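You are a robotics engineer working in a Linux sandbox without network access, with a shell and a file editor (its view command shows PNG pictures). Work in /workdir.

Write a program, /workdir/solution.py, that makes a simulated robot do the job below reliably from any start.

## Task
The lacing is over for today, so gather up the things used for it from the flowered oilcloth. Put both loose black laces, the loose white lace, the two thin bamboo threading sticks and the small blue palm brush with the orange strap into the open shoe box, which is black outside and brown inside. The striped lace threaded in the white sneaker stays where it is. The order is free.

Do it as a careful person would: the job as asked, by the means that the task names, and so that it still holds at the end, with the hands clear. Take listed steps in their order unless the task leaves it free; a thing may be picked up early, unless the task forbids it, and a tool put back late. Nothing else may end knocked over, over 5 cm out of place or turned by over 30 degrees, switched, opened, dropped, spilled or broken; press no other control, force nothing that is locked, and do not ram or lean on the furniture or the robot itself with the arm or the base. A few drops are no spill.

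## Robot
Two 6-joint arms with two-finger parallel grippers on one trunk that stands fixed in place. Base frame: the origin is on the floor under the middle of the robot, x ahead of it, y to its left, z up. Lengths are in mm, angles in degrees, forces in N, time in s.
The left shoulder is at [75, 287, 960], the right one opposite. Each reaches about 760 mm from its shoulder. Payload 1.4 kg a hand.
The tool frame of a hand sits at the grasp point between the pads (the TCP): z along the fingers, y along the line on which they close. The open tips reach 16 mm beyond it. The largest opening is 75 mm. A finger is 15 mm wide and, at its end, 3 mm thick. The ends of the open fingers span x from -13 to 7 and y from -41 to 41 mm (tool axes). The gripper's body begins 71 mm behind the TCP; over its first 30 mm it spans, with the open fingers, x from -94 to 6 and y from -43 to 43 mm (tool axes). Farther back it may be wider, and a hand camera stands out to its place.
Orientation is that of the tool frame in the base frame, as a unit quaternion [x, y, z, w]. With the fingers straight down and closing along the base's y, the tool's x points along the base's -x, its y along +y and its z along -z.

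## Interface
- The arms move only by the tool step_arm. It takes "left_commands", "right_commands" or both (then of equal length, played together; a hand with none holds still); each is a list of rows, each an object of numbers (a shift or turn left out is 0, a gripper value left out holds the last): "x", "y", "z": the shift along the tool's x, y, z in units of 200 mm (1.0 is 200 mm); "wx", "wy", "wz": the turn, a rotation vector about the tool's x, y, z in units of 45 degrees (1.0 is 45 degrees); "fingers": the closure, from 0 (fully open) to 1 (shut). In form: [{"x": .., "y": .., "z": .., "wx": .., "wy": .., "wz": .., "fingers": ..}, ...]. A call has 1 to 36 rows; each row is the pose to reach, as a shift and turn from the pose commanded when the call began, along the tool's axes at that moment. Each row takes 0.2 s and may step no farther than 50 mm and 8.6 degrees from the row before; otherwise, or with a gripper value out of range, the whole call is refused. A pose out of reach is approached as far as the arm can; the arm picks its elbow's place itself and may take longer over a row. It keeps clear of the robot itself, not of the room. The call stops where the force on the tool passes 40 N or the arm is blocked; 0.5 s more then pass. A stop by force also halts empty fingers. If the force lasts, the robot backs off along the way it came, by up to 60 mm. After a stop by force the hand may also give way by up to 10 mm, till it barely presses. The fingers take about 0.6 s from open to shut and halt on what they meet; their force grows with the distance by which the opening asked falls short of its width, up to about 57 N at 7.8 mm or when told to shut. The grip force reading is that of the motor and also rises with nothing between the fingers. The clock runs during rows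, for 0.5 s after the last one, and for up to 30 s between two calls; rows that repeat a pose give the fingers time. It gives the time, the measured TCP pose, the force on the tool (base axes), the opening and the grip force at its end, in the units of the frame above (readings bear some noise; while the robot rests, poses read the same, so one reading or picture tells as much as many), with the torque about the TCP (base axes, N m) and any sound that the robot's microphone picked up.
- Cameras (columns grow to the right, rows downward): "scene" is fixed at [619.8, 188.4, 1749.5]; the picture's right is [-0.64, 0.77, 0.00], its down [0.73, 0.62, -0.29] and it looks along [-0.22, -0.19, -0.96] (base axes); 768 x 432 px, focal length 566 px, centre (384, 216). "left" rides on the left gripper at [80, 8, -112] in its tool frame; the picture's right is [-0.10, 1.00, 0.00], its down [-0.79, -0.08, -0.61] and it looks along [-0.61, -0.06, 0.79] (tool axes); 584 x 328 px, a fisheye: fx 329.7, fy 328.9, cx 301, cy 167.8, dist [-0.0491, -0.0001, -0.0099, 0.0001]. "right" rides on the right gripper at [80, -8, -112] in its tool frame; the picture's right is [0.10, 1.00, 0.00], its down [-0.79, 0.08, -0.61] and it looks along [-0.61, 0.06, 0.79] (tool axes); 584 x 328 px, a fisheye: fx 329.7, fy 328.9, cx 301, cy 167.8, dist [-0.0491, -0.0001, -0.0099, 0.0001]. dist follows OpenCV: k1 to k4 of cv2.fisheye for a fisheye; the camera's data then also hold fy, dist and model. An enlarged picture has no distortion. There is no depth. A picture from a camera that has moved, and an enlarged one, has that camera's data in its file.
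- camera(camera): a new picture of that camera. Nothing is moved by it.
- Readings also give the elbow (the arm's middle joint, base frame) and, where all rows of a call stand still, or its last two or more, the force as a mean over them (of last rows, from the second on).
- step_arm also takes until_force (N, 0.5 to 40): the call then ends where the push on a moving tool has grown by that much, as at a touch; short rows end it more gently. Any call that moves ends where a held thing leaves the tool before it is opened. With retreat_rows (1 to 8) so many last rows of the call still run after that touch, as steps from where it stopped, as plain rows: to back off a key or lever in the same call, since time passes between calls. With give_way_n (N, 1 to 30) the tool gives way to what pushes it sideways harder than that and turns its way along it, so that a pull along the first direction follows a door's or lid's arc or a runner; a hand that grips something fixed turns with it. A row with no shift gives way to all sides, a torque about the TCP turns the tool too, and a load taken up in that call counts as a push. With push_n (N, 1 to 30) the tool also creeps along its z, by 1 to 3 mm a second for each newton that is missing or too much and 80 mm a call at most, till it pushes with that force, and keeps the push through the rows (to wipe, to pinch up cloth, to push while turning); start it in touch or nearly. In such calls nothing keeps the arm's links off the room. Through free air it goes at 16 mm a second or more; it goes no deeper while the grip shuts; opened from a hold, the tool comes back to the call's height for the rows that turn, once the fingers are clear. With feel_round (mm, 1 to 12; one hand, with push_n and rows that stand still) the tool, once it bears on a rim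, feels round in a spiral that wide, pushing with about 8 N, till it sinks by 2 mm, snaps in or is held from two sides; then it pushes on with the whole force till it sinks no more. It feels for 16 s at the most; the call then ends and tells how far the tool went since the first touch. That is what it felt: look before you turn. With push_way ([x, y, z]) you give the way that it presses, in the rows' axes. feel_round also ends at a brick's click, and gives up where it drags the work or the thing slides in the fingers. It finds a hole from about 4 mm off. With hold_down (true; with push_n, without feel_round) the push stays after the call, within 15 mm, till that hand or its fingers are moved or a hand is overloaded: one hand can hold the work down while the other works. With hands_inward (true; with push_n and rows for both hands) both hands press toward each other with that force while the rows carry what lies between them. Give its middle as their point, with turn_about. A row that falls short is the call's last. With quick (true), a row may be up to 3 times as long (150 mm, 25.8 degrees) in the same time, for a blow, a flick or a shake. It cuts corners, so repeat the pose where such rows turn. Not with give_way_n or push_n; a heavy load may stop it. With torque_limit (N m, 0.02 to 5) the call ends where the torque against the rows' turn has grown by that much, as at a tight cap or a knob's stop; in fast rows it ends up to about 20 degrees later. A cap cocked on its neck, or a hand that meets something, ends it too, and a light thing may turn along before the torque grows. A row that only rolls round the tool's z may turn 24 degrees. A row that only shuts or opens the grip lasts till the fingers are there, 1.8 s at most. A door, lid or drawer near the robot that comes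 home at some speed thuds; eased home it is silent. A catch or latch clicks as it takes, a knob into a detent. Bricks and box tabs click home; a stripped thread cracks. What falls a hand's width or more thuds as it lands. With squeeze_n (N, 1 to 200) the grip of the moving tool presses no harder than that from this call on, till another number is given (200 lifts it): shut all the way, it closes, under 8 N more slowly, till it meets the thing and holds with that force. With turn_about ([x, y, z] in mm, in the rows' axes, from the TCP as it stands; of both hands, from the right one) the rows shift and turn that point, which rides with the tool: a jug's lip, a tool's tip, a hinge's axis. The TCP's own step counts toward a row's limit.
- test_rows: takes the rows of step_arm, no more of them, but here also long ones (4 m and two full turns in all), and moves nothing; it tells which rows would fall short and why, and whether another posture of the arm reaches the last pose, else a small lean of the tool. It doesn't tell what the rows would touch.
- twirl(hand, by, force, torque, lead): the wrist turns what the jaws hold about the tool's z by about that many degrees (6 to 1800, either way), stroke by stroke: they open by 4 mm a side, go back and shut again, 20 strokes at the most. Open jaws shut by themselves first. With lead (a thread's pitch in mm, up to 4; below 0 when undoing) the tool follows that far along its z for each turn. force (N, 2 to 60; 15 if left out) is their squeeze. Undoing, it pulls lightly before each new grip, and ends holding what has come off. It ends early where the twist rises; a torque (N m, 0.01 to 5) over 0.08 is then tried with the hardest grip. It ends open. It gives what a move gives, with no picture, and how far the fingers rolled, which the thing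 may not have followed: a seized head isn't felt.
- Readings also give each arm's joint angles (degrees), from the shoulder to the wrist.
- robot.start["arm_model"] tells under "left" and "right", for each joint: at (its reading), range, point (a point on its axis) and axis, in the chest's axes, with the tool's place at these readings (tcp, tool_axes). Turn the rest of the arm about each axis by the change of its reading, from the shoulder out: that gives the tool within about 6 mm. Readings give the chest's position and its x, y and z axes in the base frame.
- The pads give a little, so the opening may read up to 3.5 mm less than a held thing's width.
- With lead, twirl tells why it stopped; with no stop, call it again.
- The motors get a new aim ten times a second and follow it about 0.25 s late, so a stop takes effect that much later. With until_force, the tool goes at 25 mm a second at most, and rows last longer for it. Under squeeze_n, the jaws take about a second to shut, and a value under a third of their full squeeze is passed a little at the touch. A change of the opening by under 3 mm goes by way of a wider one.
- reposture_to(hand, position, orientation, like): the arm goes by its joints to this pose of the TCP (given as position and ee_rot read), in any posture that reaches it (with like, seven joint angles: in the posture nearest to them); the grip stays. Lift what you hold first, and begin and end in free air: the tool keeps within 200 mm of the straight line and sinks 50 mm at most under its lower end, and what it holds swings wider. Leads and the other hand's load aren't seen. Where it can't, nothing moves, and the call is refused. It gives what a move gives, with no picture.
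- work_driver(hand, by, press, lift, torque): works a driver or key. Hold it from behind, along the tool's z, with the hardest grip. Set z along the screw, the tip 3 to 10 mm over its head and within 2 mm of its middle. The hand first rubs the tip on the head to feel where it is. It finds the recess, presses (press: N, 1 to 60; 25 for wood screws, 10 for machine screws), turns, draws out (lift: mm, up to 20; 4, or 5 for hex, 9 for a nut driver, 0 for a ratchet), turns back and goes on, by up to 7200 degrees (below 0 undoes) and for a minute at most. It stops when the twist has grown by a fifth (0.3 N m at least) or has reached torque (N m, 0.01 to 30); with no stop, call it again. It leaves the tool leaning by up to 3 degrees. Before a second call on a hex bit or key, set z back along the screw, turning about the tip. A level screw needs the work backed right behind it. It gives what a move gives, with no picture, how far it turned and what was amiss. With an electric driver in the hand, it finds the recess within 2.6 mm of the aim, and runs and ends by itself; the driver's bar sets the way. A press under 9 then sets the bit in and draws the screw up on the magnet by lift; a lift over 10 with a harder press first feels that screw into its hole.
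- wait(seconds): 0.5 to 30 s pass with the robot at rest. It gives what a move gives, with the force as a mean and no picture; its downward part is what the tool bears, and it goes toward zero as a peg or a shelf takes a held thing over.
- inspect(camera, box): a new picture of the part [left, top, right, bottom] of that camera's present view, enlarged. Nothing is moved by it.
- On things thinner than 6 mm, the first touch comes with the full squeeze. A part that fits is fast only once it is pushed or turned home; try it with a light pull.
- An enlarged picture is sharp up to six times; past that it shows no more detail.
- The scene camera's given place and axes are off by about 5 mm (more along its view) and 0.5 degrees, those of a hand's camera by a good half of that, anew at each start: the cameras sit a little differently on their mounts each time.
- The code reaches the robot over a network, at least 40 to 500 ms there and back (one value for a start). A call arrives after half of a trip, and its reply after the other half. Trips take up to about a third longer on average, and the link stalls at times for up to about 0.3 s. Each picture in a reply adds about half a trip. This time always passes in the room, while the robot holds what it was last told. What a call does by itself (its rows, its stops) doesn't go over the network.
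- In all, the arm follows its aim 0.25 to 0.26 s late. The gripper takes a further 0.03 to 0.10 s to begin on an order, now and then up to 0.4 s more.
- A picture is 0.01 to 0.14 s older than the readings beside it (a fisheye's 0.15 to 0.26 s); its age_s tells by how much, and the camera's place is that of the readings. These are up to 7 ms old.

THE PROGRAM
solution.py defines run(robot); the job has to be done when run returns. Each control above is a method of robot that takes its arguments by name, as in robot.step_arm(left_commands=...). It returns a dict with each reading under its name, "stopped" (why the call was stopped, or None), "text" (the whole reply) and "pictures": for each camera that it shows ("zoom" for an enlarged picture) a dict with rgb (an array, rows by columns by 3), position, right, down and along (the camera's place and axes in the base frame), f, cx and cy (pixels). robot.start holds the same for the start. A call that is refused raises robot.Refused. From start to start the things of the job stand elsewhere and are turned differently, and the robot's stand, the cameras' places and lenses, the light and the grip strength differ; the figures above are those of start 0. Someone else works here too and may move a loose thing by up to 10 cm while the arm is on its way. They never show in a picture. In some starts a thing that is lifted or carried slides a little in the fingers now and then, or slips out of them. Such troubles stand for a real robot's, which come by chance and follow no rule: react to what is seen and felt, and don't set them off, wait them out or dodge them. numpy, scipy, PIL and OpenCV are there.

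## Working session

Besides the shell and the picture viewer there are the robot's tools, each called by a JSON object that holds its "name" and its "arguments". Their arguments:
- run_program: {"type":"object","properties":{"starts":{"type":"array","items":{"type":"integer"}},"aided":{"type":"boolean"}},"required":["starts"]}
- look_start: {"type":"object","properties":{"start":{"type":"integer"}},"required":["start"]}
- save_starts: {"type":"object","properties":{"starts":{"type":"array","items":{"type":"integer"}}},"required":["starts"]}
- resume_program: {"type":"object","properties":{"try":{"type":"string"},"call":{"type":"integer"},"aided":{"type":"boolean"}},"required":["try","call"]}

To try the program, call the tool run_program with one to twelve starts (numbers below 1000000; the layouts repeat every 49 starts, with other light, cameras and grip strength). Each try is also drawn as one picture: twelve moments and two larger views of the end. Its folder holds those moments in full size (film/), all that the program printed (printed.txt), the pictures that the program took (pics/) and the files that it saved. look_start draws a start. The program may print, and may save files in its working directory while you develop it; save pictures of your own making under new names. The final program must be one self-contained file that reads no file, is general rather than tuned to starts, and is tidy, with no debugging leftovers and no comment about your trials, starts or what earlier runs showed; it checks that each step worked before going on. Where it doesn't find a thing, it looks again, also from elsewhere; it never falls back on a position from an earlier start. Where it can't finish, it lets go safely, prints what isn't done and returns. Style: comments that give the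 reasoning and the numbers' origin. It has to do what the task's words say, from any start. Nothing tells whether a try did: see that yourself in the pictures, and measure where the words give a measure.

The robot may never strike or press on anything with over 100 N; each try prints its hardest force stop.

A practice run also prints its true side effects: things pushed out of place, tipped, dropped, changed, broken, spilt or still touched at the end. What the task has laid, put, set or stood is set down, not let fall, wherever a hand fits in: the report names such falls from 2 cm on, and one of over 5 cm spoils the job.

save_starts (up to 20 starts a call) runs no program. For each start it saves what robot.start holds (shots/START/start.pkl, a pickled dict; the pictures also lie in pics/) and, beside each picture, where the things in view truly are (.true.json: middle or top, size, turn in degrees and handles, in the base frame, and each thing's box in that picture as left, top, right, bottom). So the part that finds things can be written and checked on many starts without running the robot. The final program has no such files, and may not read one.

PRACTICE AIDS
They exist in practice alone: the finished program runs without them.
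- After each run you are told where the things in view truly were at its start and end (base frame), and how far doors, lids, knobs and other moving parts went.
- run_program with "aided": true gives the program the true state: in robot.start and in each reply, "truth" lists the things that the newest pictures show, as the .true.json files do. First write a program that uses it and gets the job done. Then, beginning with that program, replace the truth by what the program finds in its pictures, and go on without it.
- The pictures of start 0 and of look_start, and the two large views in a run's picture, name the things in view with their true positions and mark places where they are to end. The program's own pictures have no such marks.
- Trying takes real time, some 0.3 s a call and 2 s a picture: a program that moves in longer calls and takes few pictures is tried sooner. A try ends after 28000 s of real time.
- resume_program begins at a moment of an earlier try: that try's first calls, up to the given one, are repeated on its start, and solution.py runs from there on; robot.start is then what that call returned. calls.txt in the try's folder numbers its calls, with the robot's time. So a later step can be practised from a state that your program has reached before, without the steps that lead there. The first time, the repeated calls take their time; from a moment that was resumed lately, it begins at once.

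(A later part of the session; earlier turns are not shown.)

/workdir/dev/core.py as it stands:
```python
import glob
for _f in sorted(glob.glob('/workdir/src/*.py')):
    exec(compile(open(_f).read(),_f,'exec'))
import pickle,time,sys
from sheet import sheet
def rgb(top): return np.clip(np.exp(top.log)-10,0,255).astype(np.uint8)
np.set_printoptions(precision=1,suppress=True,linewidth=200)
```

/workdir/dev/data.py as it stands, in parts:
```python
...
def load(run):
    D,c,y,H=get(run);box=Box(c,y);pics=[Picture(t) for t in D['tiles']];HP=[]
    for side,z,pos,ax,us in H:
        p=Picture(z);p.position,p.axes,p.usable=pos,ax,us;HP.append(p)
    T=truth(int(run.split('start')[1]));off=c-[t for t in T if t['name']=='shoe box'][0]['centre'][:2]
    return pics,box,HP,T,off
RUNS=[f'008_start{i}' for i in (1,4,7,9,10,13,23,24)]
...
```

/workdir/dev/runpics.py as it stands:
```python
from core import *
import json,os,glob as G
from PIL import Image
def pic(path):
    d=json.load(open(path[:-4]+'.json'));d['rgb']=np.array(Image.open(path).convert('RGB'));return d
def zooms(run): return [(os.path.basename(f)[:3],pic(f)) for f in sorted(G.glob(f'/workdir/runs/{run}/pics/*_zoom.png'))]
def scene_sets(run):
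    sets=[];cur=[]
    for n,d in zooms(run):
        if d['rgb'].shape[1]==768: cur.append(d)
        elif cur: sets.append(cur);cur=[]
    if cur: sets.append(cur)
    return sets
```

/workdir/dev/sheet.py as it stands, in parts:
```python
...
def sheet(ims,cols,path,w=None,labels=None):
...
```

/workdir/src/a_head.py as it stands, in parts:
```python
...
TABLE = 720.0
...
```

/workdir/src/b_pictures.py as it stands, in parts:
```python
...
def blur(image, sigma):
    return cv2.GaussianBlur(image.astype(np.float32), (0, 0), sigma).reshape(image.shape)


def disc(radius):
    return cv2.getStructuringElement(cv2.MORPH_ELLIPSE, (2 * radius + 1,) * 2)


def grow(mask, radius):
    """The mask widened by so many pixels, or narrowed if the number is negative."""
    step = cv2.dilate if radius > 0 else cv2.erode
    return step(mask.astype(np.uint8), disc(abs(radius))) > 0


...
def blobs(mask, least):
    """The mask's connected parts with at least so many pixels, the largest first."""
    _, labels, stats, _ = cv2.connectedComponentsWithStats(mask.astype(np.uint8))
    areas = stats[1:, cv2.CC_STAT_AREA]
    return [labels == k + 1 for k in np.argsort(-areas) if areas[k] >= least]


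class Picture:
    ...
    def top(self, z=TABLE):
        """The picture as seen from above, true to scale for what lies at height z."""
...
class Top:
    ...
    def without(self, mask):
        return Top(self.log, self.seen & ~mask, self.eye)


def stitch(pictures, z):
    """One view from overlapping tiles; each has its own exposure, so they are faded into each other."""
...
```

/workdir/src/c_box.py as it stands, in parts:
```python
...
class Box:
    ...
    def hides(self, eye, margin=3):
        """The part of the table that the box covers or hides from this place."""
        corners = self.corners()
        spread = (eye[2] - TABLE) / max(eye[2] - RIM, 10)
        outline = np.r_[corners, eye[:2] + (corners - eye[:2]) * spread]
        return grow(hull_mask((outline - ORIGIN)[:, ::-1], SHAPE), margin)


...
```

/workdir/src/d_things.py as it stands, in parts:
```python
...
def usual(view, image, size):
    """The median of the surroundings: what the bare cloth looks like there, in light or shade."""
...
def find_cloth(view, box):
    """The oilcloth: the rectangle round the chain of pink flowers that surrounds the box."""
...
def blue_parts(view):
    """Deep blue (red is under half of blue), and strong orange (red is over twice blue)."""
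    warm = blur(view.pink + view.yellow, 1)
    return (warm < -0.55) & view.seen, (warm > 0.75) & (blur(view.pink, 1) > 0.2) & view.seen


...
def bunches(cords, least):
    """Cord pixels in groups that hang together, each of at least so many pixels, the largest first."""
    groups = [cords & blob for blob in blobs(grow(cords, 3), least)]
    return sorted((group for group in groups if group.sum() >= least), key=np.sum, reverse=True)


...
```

```bash
cd /workdir/runs && cut -c1-200 011_start14/trace.txt | grep -v inspect | sed 's/{.push_n.*/PUSH/'; for s in 0 19 2; do cut -c1-300 011_start$s/trace.txt | grep -E "squeeze|plan|high|reach|watch|place"; done; cd ../dev; python3 - <<'EOF'
from runpics import *
ims=[]
for s in (14,0,19,2):
    Z=[d['rgb'] for n,d in zooms(f'011_start{s}') if d['rgb'].shape[1]!=768]
    print(len(Z))
    ims.append(Z)
Z=ims[0]
sheet([Z[i] for i in range(len(Z)) if i%7 in(2,3,4,5,6)],5,'/workdir/v/a.png',w=380)
sheet([Z[i] for Z in ims[1:] for i in (3,4,5,10,11)],5,'/workdir/v/b.png',w=380)
EOF
```

```text
1 t=3.0 left 12 rows d [118.7 129.4  10.2] -> [189.5, 428.8, 1016.7] F [2.2, 0.4, 1.9] gap 75.0 0.0   
2 t=6.8 right 16 rows d [ 119.  -182.4    9.7] -> [189.7, -428.4, 1016.5] F [1.8, 0.0, 1.0] gap 75.0 0.0   
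SQ 20
plan 0.0 90 0 0.0
10 t=16.1 left 36 rows d [  91.4 -247.3  105.7] -> [314.4, 202.9, 898.1] F [0.9, 1.0, 1.7] gap 44.0 0.1   
11 t=16.8 left 1 rows d [0. 0. 0.] -> [314.3, 203.0, 898.1] F [0.7, 1.0, 1.6] gap 44.0 0.0   
  located [ 0.4 -2.   2.  -0.3 -0.9  1.2] tips [315.1 199.8 884.2]
13 t=19.9 left 9 rows d [ -2.2   1.7 114.1] -> [313.6, 203.9, 784.8] F [-0.1, 0.4, 2.6] gap 44.0 0.1   
  located [ 1.1 -5.4  2.2 -0.  -1.1  1. ] tips [314.8 197.5 771. ]
15 t=21.8 left 3 rows d [-4.3  1.1 31.1] -> [311.4, 207.3, 754.1] F [0.1, -0.6, 2.2] gap 44.0 0.1   
16 t=22.6 left 1 rows d [ 0.1 -0.3 12. ] -> [311.0, 208.0, 742.1] F [0.6, -0.8, 2.2] gap 44.0 0.1   
17 t=26.2 left 15 rows d [0. 0. 0.] -> [310.6, 208.3, 735.3] F [-2.1, 0.0, 7.8] gap 44.0 0.1 PUSH
tips [311.7 201.9 721.5]
19 t=30.0 left 1 rows d [0. 0. 0.] -> [315.1, 207.5, 734.9] F [-0.6, 0.3, 6.2] gap 4.8 22.3 {'squeeze_n': 20}  
20 t=31.2 left 3 rows d [0. 0. 0.] -> [315.1, 207.5, 734.9] F [-1.7, 1.8, 6.1] gap 4.8 22.0   
22 t=35.5 left 18 rows d [  -0.     2.1 -154.9] -> [308.8, 208.3, 879.3] F [0.4, 0.2, -2.2] gap 4.8 22.3   
high 11.180339887498949 -5 -10
24 t=40.0 left 19 rows d [  -1.4    5.9 -169.5] -> [308.0, 210.5, 1049.0] F [-1.4, -0.5, -1.8] gap 4.6 22.1   
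watch 0.0 45 0
25 t=47.3 right 34 rows d [131.2 386.8  51.9] -> [375.4, -73.1, 940.7] F [-3.5, -1.2, -1.4] gap 75.0 0.0   
27 t=54.8 right 34 rows d [ 227.1   89.3 -331.6] -> [189.5, -427.2, 1014.3] F [-0.5, 1.7, -1.7] gap 75.0 0.2   
place 5.25 -165 0 0
high 18.027756377319946 -10 15
28 t=62.8 left 36 rows d [199.8 -48.8  25.6] -> [353.0, 10.2, 1053.9] F [-4.2, 5.5, -3.9] gap 4.6 21.1   
29 t=67.2 left 18 rows d [-54.7  28.4  12.9] -> [369.1, -49.9, 1055.2] F [-1.2, 1.4, 0.2] gap 4.5 21.2   
30 t=71.0 left 16 rows d [-18.3 -31.4 134.3] -> [370.9, -56.7, 917.3] F [-3.9, 4.3, -1.8] gap 4.5 21.2   
  located [-1.8 -5.   1.5  0.7 -0.2  1. ] tips [369.9 -61.3 902.8]
32 t=75.8 left 18 rows d [  5.7   2.  159.3] -> [375.6, -60.4, 760.7] F [-2.0, 2.3, 1.2] gap 4.5 20.9   
33 t=76.8 left 1 rows d [0. 0. 0.] -> [375.7, -60.6, 760.2] F [0.6, -0.6, 1.0] gap 29.5 0.1 {'squeeze_n': 200}  
34 t=80.0 left 13 rows d [  -1.    2. -180.] -> [375.3, -57.3, 928.6] F [-0.5, 1.3, -2.1] gap 29.5 0.0   
35 t=87.7 left 36 rows d [ -56.5 -479.   -69.3] -> [203.7, 393.9, 997.0] F [-2.3, -2.8, -3.4] gap 29.5 0.0   
36 t=90.1 left 9 rows d [-5.6 41.4 -4.1] -> [187.3, 430.1, 1002.8] F [-1.3, -1.4, -1.2] gap 29.5 0.2   
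37 camera {'camera': 'scene'}
plan 0.0 90 0 0.0
38 t=97.5 left 33 rows d [ -22.1 -309.5  127.3] -> [437.5, 241.3, 889.4] F [-0.1, 0.2, 1.6] gap 44.5 0.1   
  located [ 1.7 -3.   2.6 -0.3 -0.2  1.2] tips [439.4 237.  876. ]
40 t=100.5 left 9 rows d [  1.9   4.  106. ] -> [432.0, 237.6, 780.9] F [-1.7, 0.9, 1.6] gap 44.5 0.1   
  located [ 1.6 -4.8  3.2 -0.1 -0.5  1.2] tips [433.6 231.7 768.1]
42 t=102.5 left 3 rows d [-2.3 -1.7 28. ] -> [436.6, 238.4, 756.9] F [-0.9, 0.1, 0.7] gap 44.5 0.1   
43 t=103.3 left 1 rows d [-1.5  3.2  4.1] -> [432.4, 239.6, 751.8] F [0.7, 0.3, 0.6] gap 44.5 0.1   
44 t=104.1 left 1 rows d [ 0.1 -0.2 12. ] -> [431.8, 239.4, 740.1] F [0.5, 0.2, 1.7] gap 44.5 0.1   
45 t=107.7 left 15 rows d [0. 0. 0.] -> [432.6, 239.7, 737.6] F [-2.5, -0.8, 6.6] gap 44.4 0.0 PUSH
tips [434.2 233.9 724.8]
47 t=111.5 left 1 rows d [0. 0. 0.] -> [442.2, 238.5, 737.4] F [-0.3, -0.1, 5.2] gap 5.2 24.0 {'squeeze_n': 20}  
48 t=112.7 left 3 rows d [0. 0. 0.] -> [442.2, 238.5, 737.4] F [-1.2, 0.0, 5.1] gap 5.2 23.9   
50 t=116.8 left 17 rows d [  -0.7    0.2 -148.5] -> [429.6, 240.1, 866.9] F [1.1, -1.0, -1.3] gap 5.0 23.1   
high 15.0 0 -15
52 t=121.3 left 19 rows d [  -0.3    5.6 -169.4] -> [427.6, 239.8, 1036.9] F [-0.4, -0.4, -3.5] gap 4.9 21.8   
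watch 0.0 45 0
53 t=128.7 right 34 rows d [131.2 386.8  51.9] -> [376.2, -73.1, 941.6] F [-2.9, -0.9, 0.0] gap 75.0 0.2   
55 t=136.4 right 34 rows d [ 227.1   89.3 -331.6] -> [189.8, -427.1, 1014.4] F [-0.4, 1.8, -1.5] gap 75.0 0.0   
place 5.25 -165 0 0
high 18.027756377319946 -10 15
56 t=144.5 left 36 rows d [231.5  41.3 -11. ] -> [381.3, 11.2, 1044.9] F [4.0, -5.5, 3.5] gap 4.2 18.9   
57 t=148.5 left 17 rows d [-63.9   8.5   7. ] -> [368.5, -51.8, 1039.0] F [1.3, 1.5, -1.5] gap 4.2 17.6   
58 t=152.3 left 16 rows d [-19.6 -31.5 134.1] -> [370.4, -56.8, 908.1] F [-3.7, 3.7, 0.1] gap 4.2 18.6   
  located [-2.  -4.6  1.5  0.7 -0.1  1. ] tips [369.4 -61.  893.6]
60 t=157.1 left 18 rows d [  4.7   1.8 158.3] -> [378.2, -60.8, 755.2] F [-1.1, -0.4, 1.7] gap 4.2 17.6   
61 t=158.1 left 1 rows d [0. 0. 0.] -> [377.7, -60.7, 754.5] F [-0.8, -0.3, 3.0] gap 30.2 0.0 {'squeeze_n': 200}  
62 t=161.3 left 13 rows d [  -0.8    2.1 -180. ] -> [374.9, -55.6, 919.4] F [-0.5, 0.0, -1.7] gap 30.2 0.1   
63 t=169.1 left 36 rows d [ -56.2 -479.   -69.7] -> [203.4, 392.8, 988.6] F [-1.5, -2.3, -1.8] gap 30.2 0.0   
64 t=171.5 left 9 rows d [-5.6 41.4 -4.1] -> [187.2, 432.0, 994.4] F [-2.1, -2.3, -3.0] gap 30.2 0.0   
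65 camera {'camera': 'scene'}
plan 0.0 -30 0 0.0
66 t=175.8 right 18 rows d [ 14.8 173.6 119.2] -> [317.5, -311.4, 899.2] F [0.6, -1.0, 2.1] gap 75.0 0.0   
  located [-6.6 -9.1  0.8  0.1  1.9  1. ] tips [ 309.7 -320.   884. ]
68 t=179.0 right 9 rows d [  0.8  11.3 114. ] -> [323.2, -301.4, 785.9] F [-1.6, -0.9, 1.4] gap 75.0 0.1   
  located [-5.8 -9.8  0.8  0.   2.1  0.9] tips [ 316.4 -310.8  770.7]
70 t=181.0 right 3 rows d [ 2.4 -0.4 30.6] -> [321.4, -299.8, 754.4] F [-0.1, -0.4, 1.3] gap 75.0 0.1   
71 t=181.8 right 1 rows d [ 0.3 -0.2 12. ] -> [321.3, -299.9, 741.5] F [-0.2, 0.5, 2.3] gap 75.0 0.2   
72 t=185.4 right 15 rows d [0. 0. 0.] -> [320.9, -299.6, 735.2] F [-0.5, -0.5, 7.2] gap 74.9 0.1 PUSH
tips [ 314.2 -308.9  720. ]
74 t=191.1 right 1 rows d [0. 0. 0.] -> [323.6, -299.7, 735.3] F [1.2, 0.1, 6.7] gap 12.7 14.9 {'squeeze_n': 20}  
75 t=192.3 right 3 rows d [0. 0. 0.] -> [323.6, -299.2, 735.2] F [-0.1, -0.5, 6.7] gap 12.0 17.0   
77 t=196.6 right 18 rows d [  -6.6    3.1 -155.7] -> [319.7, -299.1, 879.8] F [0.7, 0.3, -2.1] gap 11.2 18.8   
high 11.180339887498949 5 10
79 t=201.1 right 19 rows d [  -3.9    0.3 -169.8] -> [318.1, -302.2, 1050.9] F [0.0, 0.3, -2.1] gap 10.8 16.4   
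watch 0.0 45 0
80 t=208.4 left 34 rows d [ 124.7 -388.2   57.3] -> [376.8, 78.6, 920.8] F [-3.1, 0.8, -0.6] gap 30.2 0.1   
82 t=215.9 left 34 rows d [ 222.4  -96.3 -332.8] -> [189.8, 431.8, 994.2] F [-1.0, -2.2, -2.6] gap 30.2 0.1   
place 0.75 -15 0 0
high 15.811388300841896 5 15
83 t=222.4 right 28 rows d [ 78.5 238.1  37.7] -> [379.1, -57.7, 1055.1] F [-2.4, -2.0, -2.0] gap 9.4 21.2   
84 t=226.2 right 16 rows d [ 15.3 -33.4 134.6] -> [383.0, -50.9, 920.5] F [0.4, -0.7, 0.4] gap 9.1 19.5   
  located [ -2.2 -14.3  -2.9  -1.9   1.3   0.8] tips [380.2 -65.3 901.6]
86 t=231.3 right 18 rows d [ 10.1   1.8 156.1] -> [381.9, -45.4, 763.5] F [0.4, -0.7, 2.2] gap 9.1 19.1   
87 t=232.3 right 1 rows d [0. 0. 0.] -> [379.6, -47.0, 759.9] F [0.7, 0.1, 0.5] gap 30.1 0.1 {'squeeze_n': 200}  
88 t=235.5 right 13 rows d [  -2.4    7.  -179.8] -> [376.9, -49.5, 931.2] F [0.0, 0.3, -2.0] gap 30.1 0.2   
89 t=241.4 right 27 rows d [  79.1 -400.7  -86.7] -> [189.9, -413.5, 1005.7] F [-1.5, 2.3, -2.8] gap 30.1 0.2   
90 camera {'camera': 'scene'}
plan 0.0 90 0 0.0
19 t=34.0 left 1 rows d [0. 0. 0.] -> [419.4, 264.2, 736.0] F [0.5, 0.3, 5.7] gap 4.4 23.3 {'squeeze_n': 20}  
high 11.180339887498949 -5 -10
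watch 0.0 45 0
place 13.071067811865476 -150 5 5
high 20.0 0 20
33 t=80.3 left 1 rows d [0. 0. 0.] -> [466.5, 11.6, 761.1] F [-1.3, 2.4, 1.9] gap 30.3 0.0 {'squeeze_n': 200}  
plan 0.0 90 0 0.0
47 t=113.4 left 1 rows d [0. 0. 0.] -> [545.1, 292.3, 738.8] F [-5.8, 0.9, 6.1] gap 3.3 45.4 {'squeeze_n': 20}  
plan 0.0 90 0 0.0
18 t=37.2 left 1 rows d [0. 0. 0.] -> [320.6, 257.8, 736.3] F [-0.1, 0.7, 5.3] gap 5.0 11.6 {'squeeze_n': 8}  
high 11.180339887498949 -5 -10
watch 0.0 45 0
place 4.5 0 0 0
high 21.213203435596427 15 -15
31 t=80.4 left 1 rows d [0. 0. 0.] -> [366.5, 1.9, 761.8] F [0.9, -0.7, 0.9] gap 30.0 0.1 {'squeeze_n': 200}  
plan 0.0 90 0 0.0
44 t=113.1 left 1 rows d [0. 0. 0.] -> [443.7, 289.6, 736.5] F [-1.9, -1.0, 5.1] gap 6.0 11.0 {'squeeze_n': 8}  
plan 0.0 90 0 0.0
18 t=30.3 left 1 rows d [0. 0. 0.] -> [365.3, 260.2, 736.6] F [-1.5, -0.1, 5.7] gap 2.9 59.7 {'squeeze_n': 200}  
high 10.0 0 -10
watch 0.0 45 0
place 15.25 -165 -10 0
high 21.213203435596427 -15 15
32 t=76.7 left 1 rows d [0. 0. 0.] -> [439.4, -47.6, 772.2] F [0.4, 0.0, 1.2] gap 30.0 0.0 {'squeeze_n': 200}  
plan 0.0 90 0 0.0
45 t=107.8 left 1 rows d [0. 0. 0.] -> [496.5, 292.1, 738.7] F [-2.3, 0.7, 5.1] gap 3.2 59.9 {'squeeze_n': 200}  
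21
11
11
11Traceback (most recent call last):
  File "<stdin>", line 9, in <module>
IndexError: list index out of range
```

View /workdir/v/a.png

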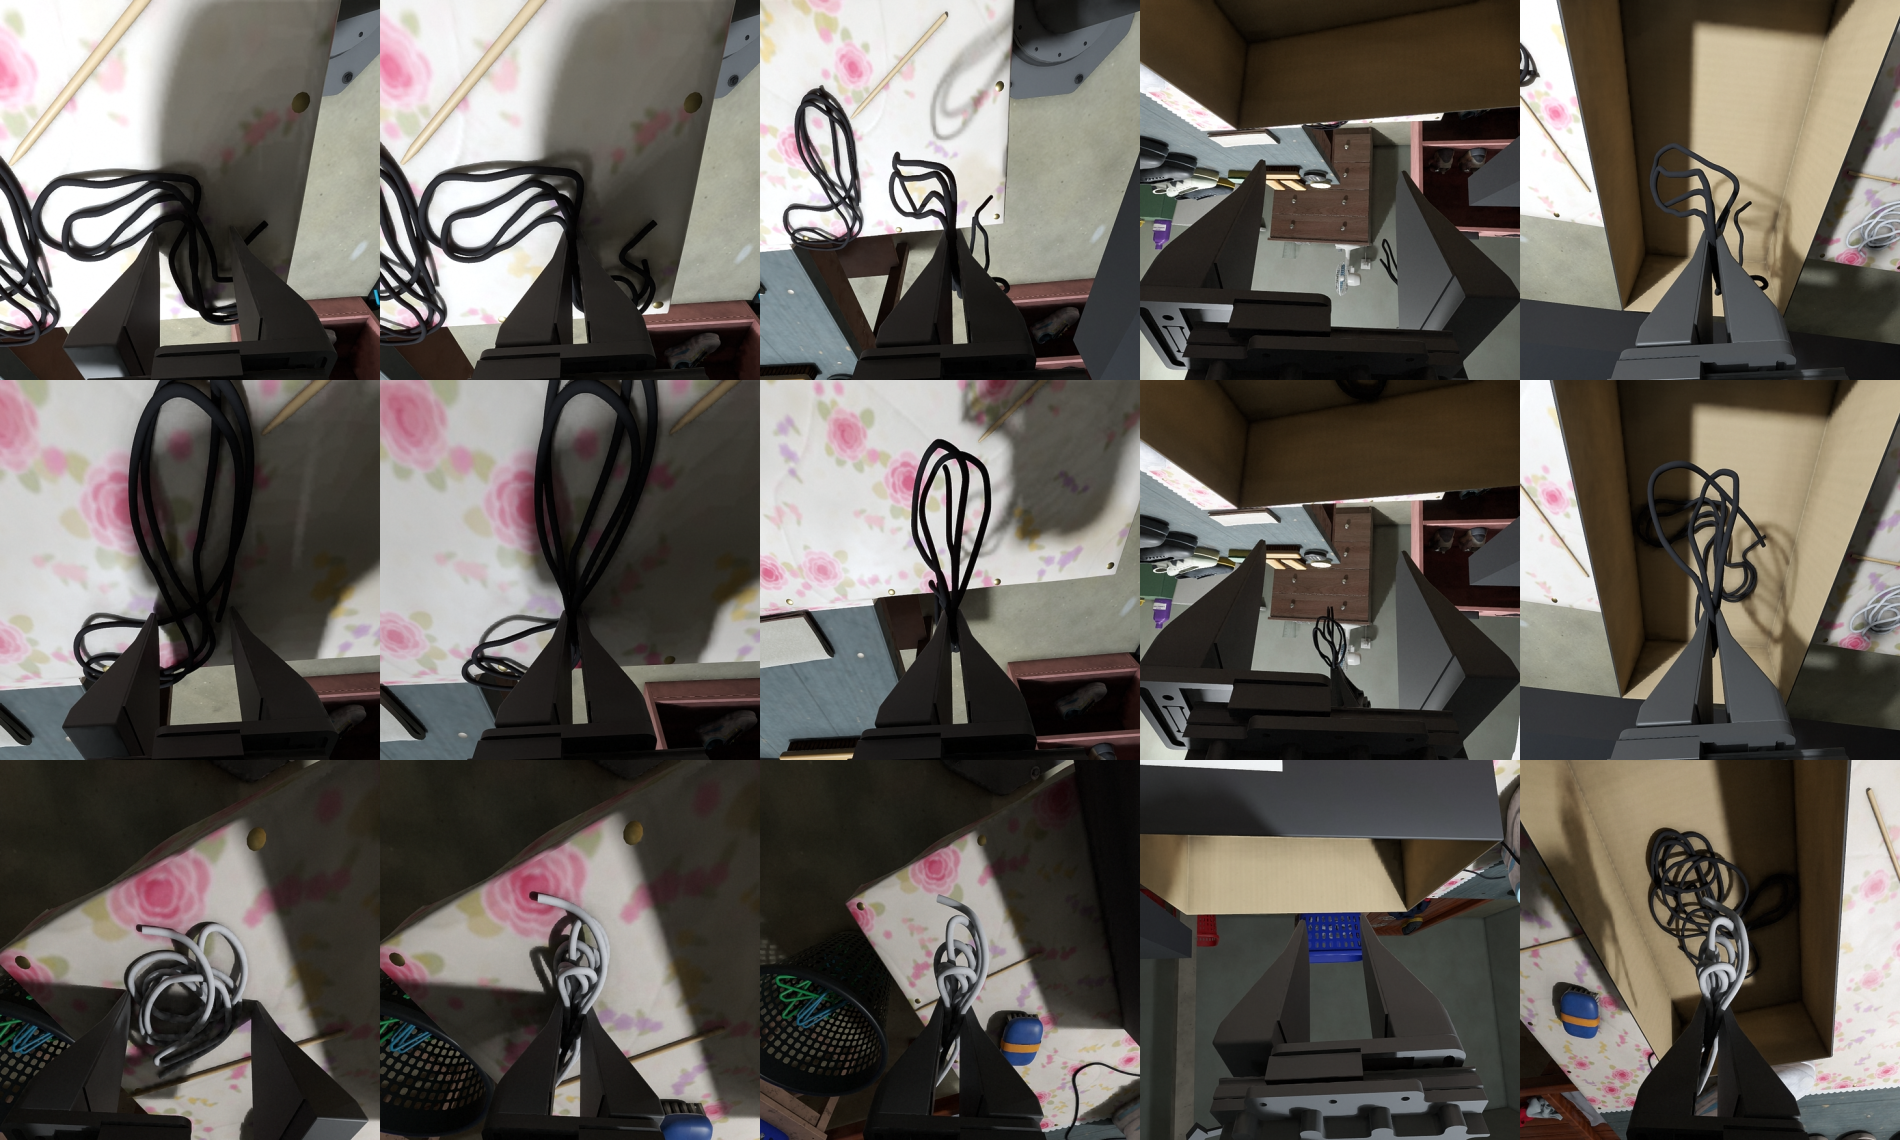

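View /workdir/v/b.png

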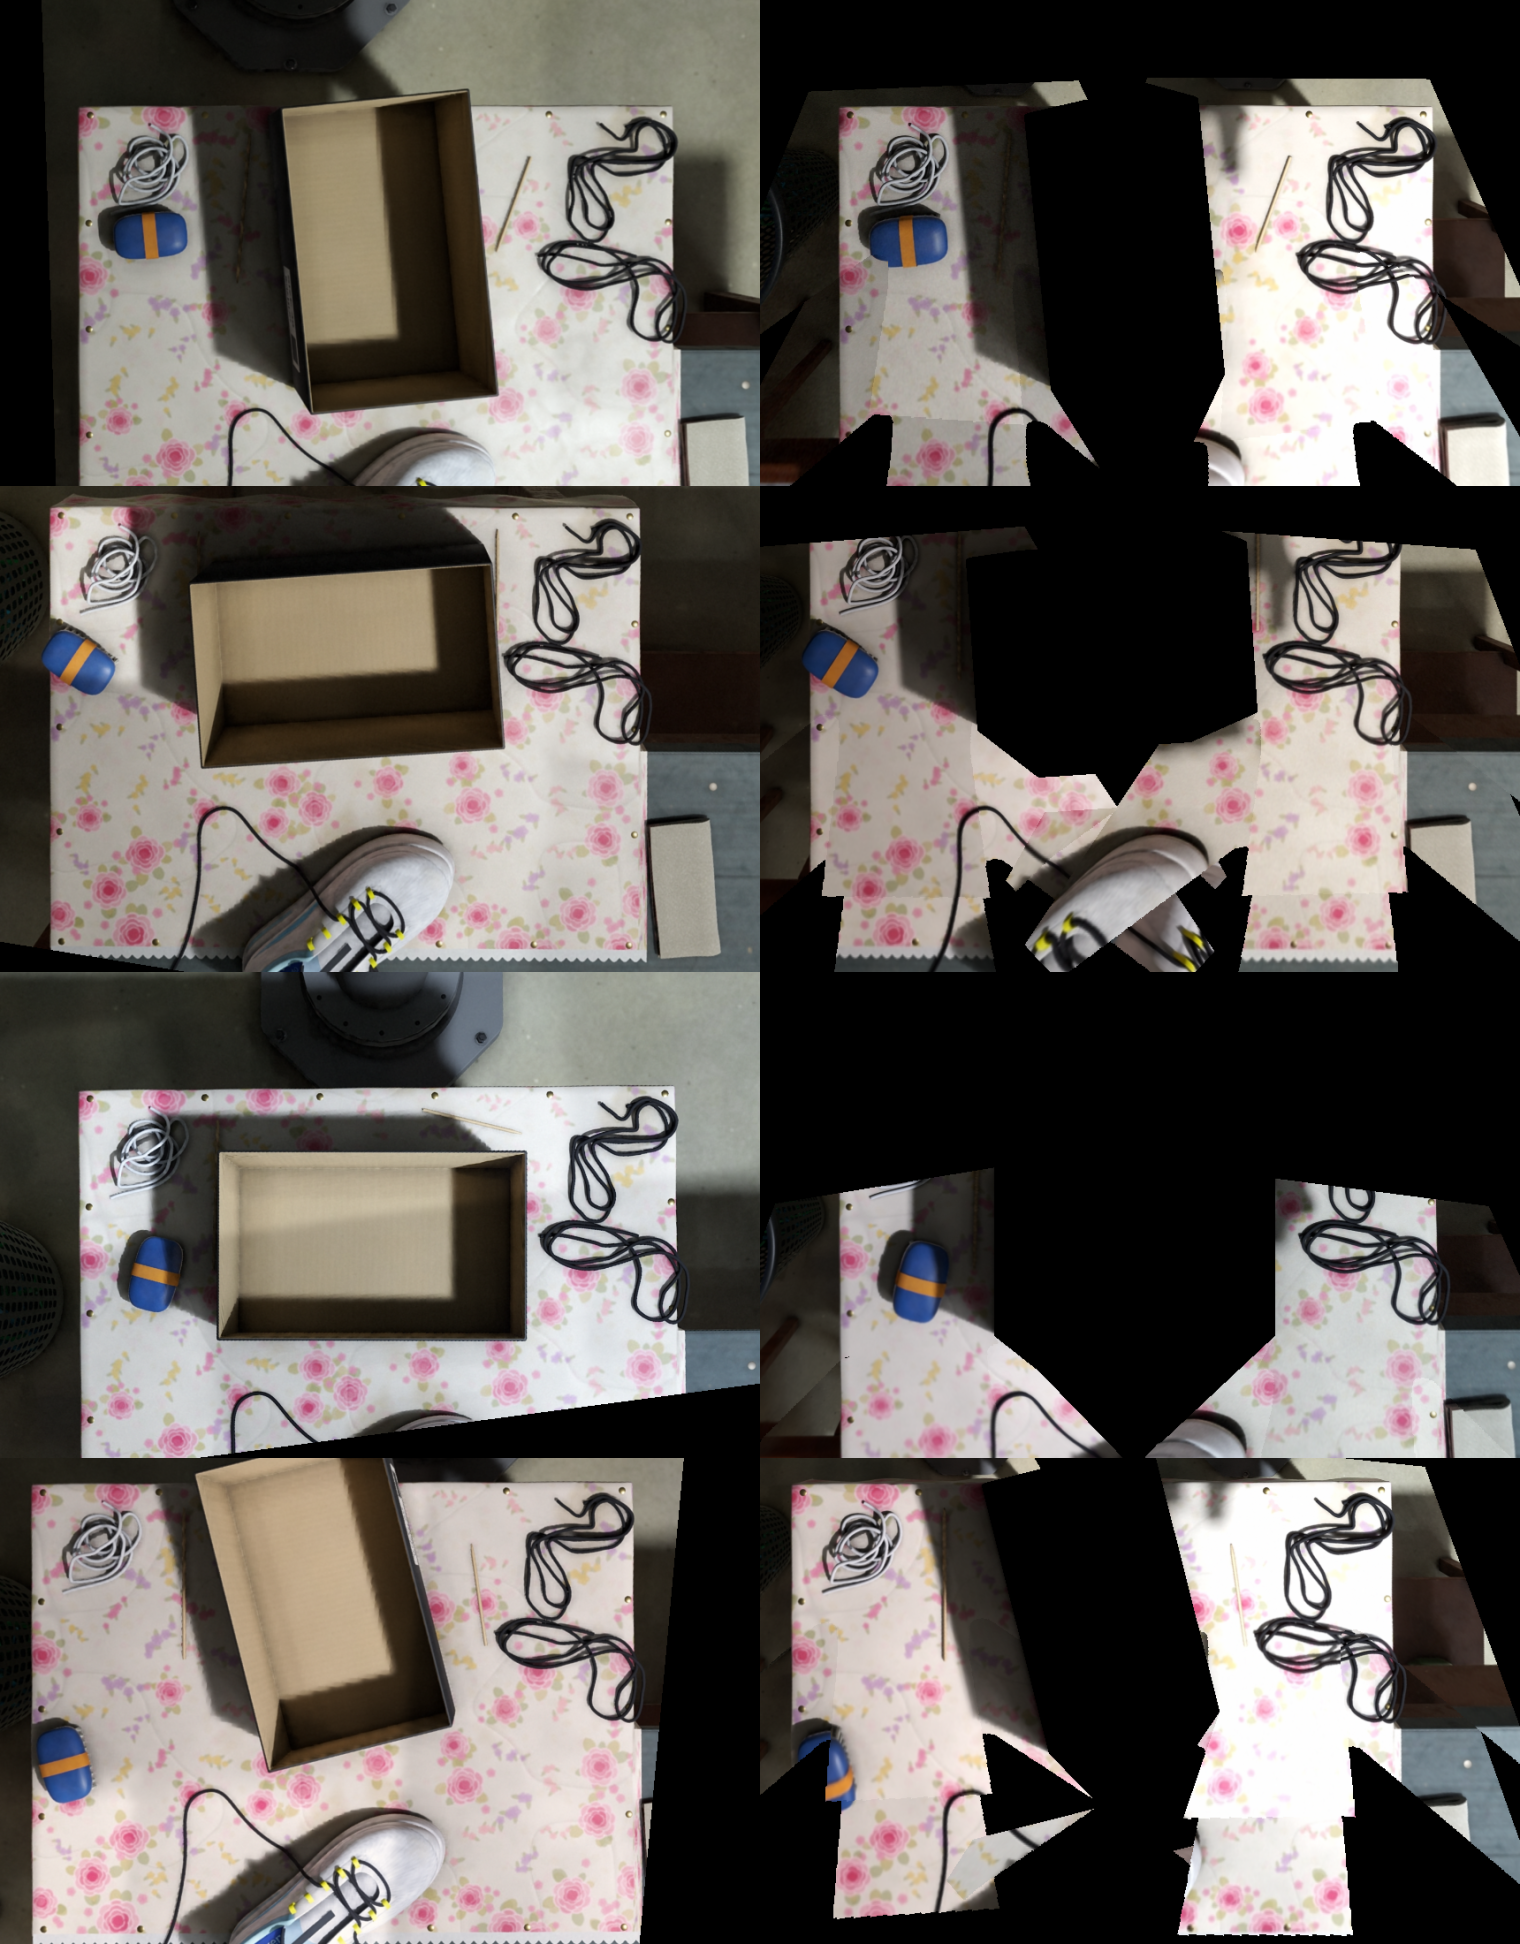

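```bash
cd /workdir/runs && for s in 0 19 2; do grep -v inspect 011_start$s/trace.txt | grep -B6 Traceback | cut -c1-700; done; ls 011_start14/pics | tail -5; tail -5 011_start0/calls.txt
```

```text
44 t=106.5 left 1 rows d [-0.1 -0.1 12. ] -> [539.9, 293.5, 744.4] F [-4.9, 0.1, 3.1] gap 44.4 0.0   
45 t=110.1 left 15 rows d [0. 0. 0.] -> [539.3, 293.2, 739.2] F [-3.2, 0.2, 6.8] gap 44.4 0.0 {'push_n': 3, 'push_way': [np.float64(-0.007960366572014745), np.float64(-0.007219227982737639), np.float64(0.999942255988501)]}  
tips [539.1 290.5 724.2]
47 t=113.4 left 1 rows d [0. 0. 0.] -> [545.1, 292.3, 738.8] F [-5.8, 0.9, 6.1] gap 3.3 45.4 {'squeeze_n': 20}  
48 t=114.6 left 3 rows d [0. 0. 0.] -> [545.4, 292.1, 738.9] F [-5.7, 0.4, 6.2] gap 4.1 23.9   
50 t=118.7 left 17 rows d [  -1.4   -2.6 -146.1] -> [538.2, 293.2, 857.8] F [0.8, 0.5, -1.9] gap 4.1 23.7   
Traceback (most recent call last):
41 t=105.2 left 1 rows d [ 0.5 -0.1 12. ] -> [433.7, 289.8, 742.4] F [-0.5, 0.2, 1.9] gap 44.0 0.1   
42 t=108.9 left 15 rows d [0. 0. 0.] -> [433.6, 289.6, 736.3] F [-2.8, 0.3, 7.0] gap 43.8 0.1 {'push_n': 3, 'push_way': [np.float64(0.0418526404437203), np.float64(-0.007554559709821926), np.float64(0.9990952332563094)]}  
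tips [436.  287.8 720.9]
44 t=113.1 left 1 rows d [0. 0. 0.] -> [443.7, 289.6, 736.5] F [-1.9, -1.0, 5.1] gap 6.0 11.0 {'squeeze_n': 8}  
45 t=114.4 left 3 rows d [0. 0. 0.] -> [443.8, 289.6, 736.5] F [-2.0, -0.6, 6.3] gap 6.0 10.2   
47 t=118.8 left 17 rows d [  -4.4   -2.3 -147.4] -> [430.4, 288.4, 864.5] F [0.2, 0.5, -2.5] gap 6.0 10.8   
Traceback (most recent call last):
42 t=102.8 left 1 rows d [ 0.6  0.3 12. ] -> [486.4, 292.1, 748.2] F [-0.5, -0.5, 1.8] gap 44.0 0.1   
43 t=106.3 left 15 rows d [0. 0. 0.] -> [486.7, 292.1, 738.0] F [-3.5, 0.7, 6.6] gap 43.8 0.0 {'push_n': 3, 'push_way': [np.float64(0.0471533529420947), np.float64(0.024912728341156227), np.float64(0.9985769460952513)]}  
tips [478.8 283.4 716.4]
45 t=107.8 left 1 rows d [0. 0. 0.] -> [496.5, 292.1, 738.7] F [-2.3, 0.7, 5.1] gap 3.2 59.9 {'squeeze_n': 200}  
46 t=109.0 left 3 rows d [0. 0. 0.] -> [496.5, 292.1, 738.7] F [-1.6, 0.2, 5.2] gap 3.2 59.9   
48 t=113.0 left 17 rows d [  -7.7   -5.3 -144.3] -> [482.8, 291.7, 861.5] F [1.3, 0.2, -2.0] gap 3.1 59.8   
Traceback (most recent call last):
105_zoom.png
110_zoom.json
110_zoom.png
116_scene.json
116_scene.png
46 110.2 s inspect
47 113.4 s step_arm
48 114.6 s step_arm
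49 114.7 s inspect
50 118.7 s step_arm
```

View /workdir/runs/011_start14/film.png

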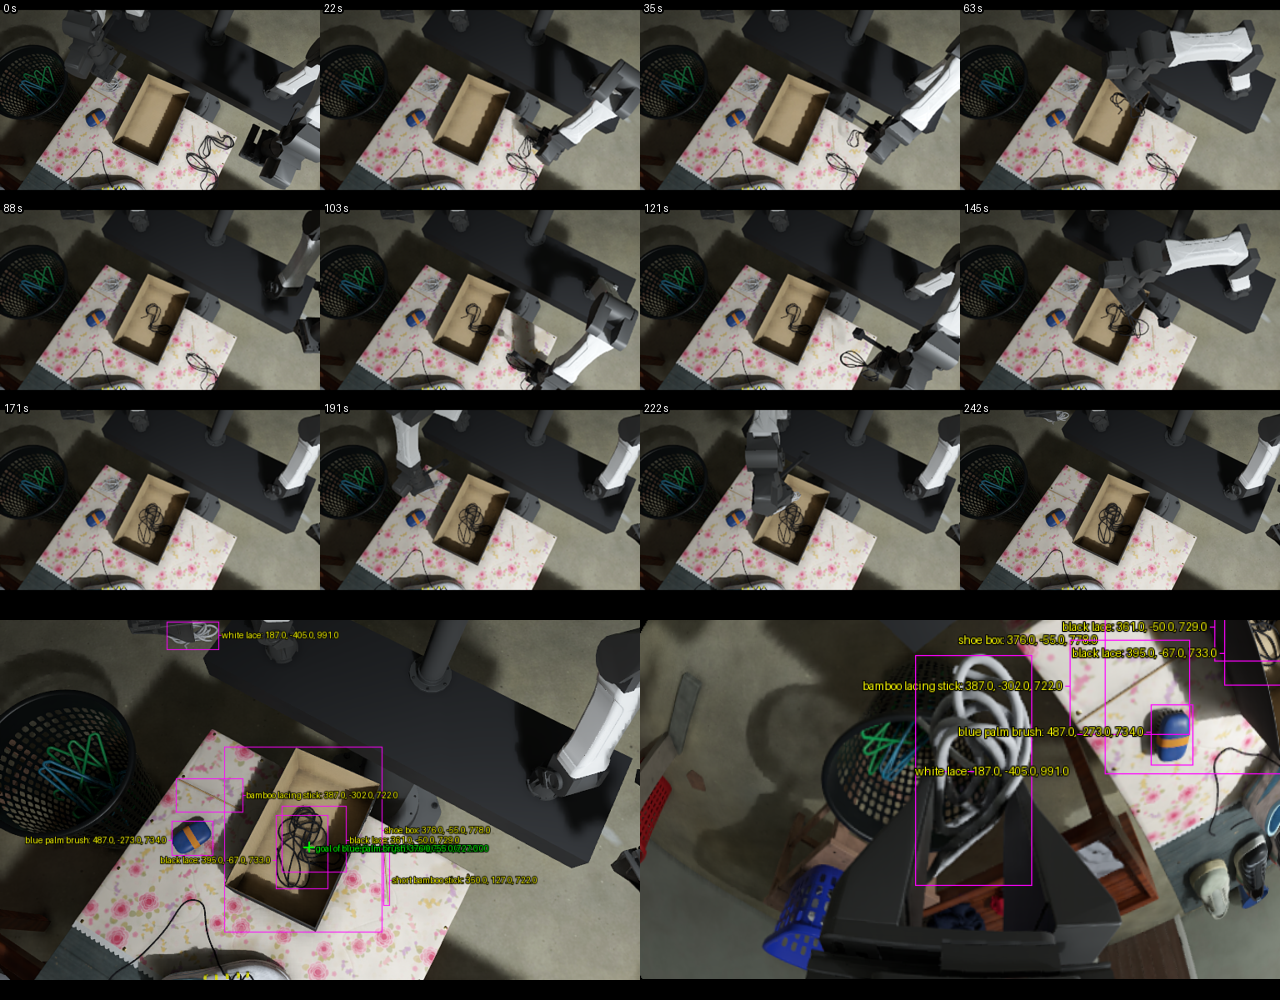

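```bash
cd /workdir
cd dev && cat > t7.py <<'EOF'
from data import *
ims=[]
def white2(view):
    pink, warm = blur(view.pink, 1), blur(view.pink + view.yellow, 1)
    cool = (usual(view, warm, 72) - warm > 0.03) & (pink - usual(view, pink, 72) < 0.015)
    light=blur(view.light,0.7)
    raised = cv2.morphologyEx(light, cv2.MORPH_TOPHAT, disc(4)) > 0.12
    pale = view.light > usual(view, view.light, 72) - 0.6
    return cool & raised & pale & grow(view.seen, -4) & ~grow(blue_parts(view)[0], 6)
def black2(view):
    light = np.where(view.seen, blur(view.light, 0.7), 0).astype(np.float32)
    dark = cv2.morphologyEx(light, cv2.MORPH_BLACKHAT, disc(9)) > 0.9
    warm = blur(view.pink + view.yellow, 1)
    return dark & view.seen & (warm < usual(view, warm, 72) + 0.2) & ~grow(blue_parts(view)[0], 6)
def eye(view):
    return (blur(view.yellow,0.7)>0.8)&(abs(blur(view.pink,0.7))<0.15)&view.seen&(view.light>usual(view,view.light,72)-1.0)
def show(top,box,cloth,name):
    v=top.without(box.hides(top.eye)|~grow(cloth,10));t=time.time()
    W=white2(v);K=black2(v);E=eye(v)
    im=rgb(top).copy();im[~v.seen]//=2;im[W]=(0,255,255);im[K]=(255,0,0);im[E]=(0,0,255)
    print(f'{name} W{[int(b.sum()) for b in bunches(W,150)]} K{[int(b.sum()) for b in bunches(K,300)]} E{[int(b.sum()) for b in blobs(E,3)]}');return im[30:660,50:910]
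for run in RUNS:
    pics,box,HP,T,off=load(run);top=stitch(pics,TABLE+3);cloth=find_cloth(top.without(box.hides(top.eye)),box)
    ims.append(show(top,box,cloth,run))
    for p in HP[:4]: show(p.top(TABLE+3),box,cloth,'   hand')
sheet(ims,3,'/workdir/v/a.png',w=600)
EOF
python3 t7.py
```

```text
008_start1 W[1711, 391, 260, 238, 203, 150] K[6200, 1373, 1042, 580, 327] E[53, 52, 52, 48, 45, 30, 28, 28, 24, 17]
   hand W[] K[6700] E[]
   hand W[607] K[3765, 402] E[26, 3]
   hand W[2147] K[955] E[]
   hand W[] K[510] E[]
008_start4 W[2081, 272, 261, 214] K[5931, 1088, 641, 437, 374] E[60, 39, 38, 29, 29, 23, 23, 22, 10, 7, 7, 4]
   hand W[206, 154] K[5964] E[]
   hand W[506, 167] K[2164] E[128]
   hand W[2328] K[1074] E[]
   hand W[] K[1087, 337] E[]
008_start7 W[1649, 569, 263, 159, 158] K[6597, 1387, 1255, 1081] E[68, 67, 65, 65, 57, 48, 47, 32]
   hand W[381, 191] K[4856] E[]
   hand W[689] K[3298] E[]
   hand W[1793, 159] K[1409] E[]
   hand W[] K[794] E[]
008_start9 W[1848, 426, 186] K[5722, 1371, 1115, 802, 503, 331] E[51, 46, 46, 46, 43, 28, 24, 23, 19]
   hand W[419, 151] K[5880] E[]
   hand W[171] K[2172, 404] E[]
   hand W[1972] K[1236] E[]
   hand W[] K[946] E[]
008_start10 W[1889, 464, 219, 178] K[6160, 1396, 1244, 642, 329, 323] E[68, 67, 64, 57, 55, 44, 43, 39]
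   hand W[238, 189] K[5184] E[]
   hand W[] K[3374] E[]
   hand W[1988] K[1422] E[]
   hand W[] K[1061] E[]
008_start13 W[1985, 563, 451, 300, 207] K[6693, 1505, 1232, 730, 647, 392] E[76, 76, 71, 61, 58, 58, 54, 44, 42, 40]
   hand W[412] K[5939] E[]
   hand W[494, 187] K[1551, 335] E[194, 129]
   hand W[2025] K[1218, 371] E[]
   hand W[] K[1373, 567] E[173, 129, 101, 3]
008_start23 W[2033, 463, 191, 180] K[7695, 907, 670] E[]
   hand W[869] K[4347] E[]
   hand W[] K[551, 454] E[]
   hand W[] K[] E[]
   hand W[] K[802] E[]
008_start24 W[1791, 478, 168] K[6927, 1177, 911, 699] E[47, 31, 27, 23, 19, 18, 14, 12, 3]
   hand W[172] K[5681] E[]
   hand W[638] K[4690] E[]
   hand W[1753] K[1292] E[]
   hand W[420] K[623] E[]
```

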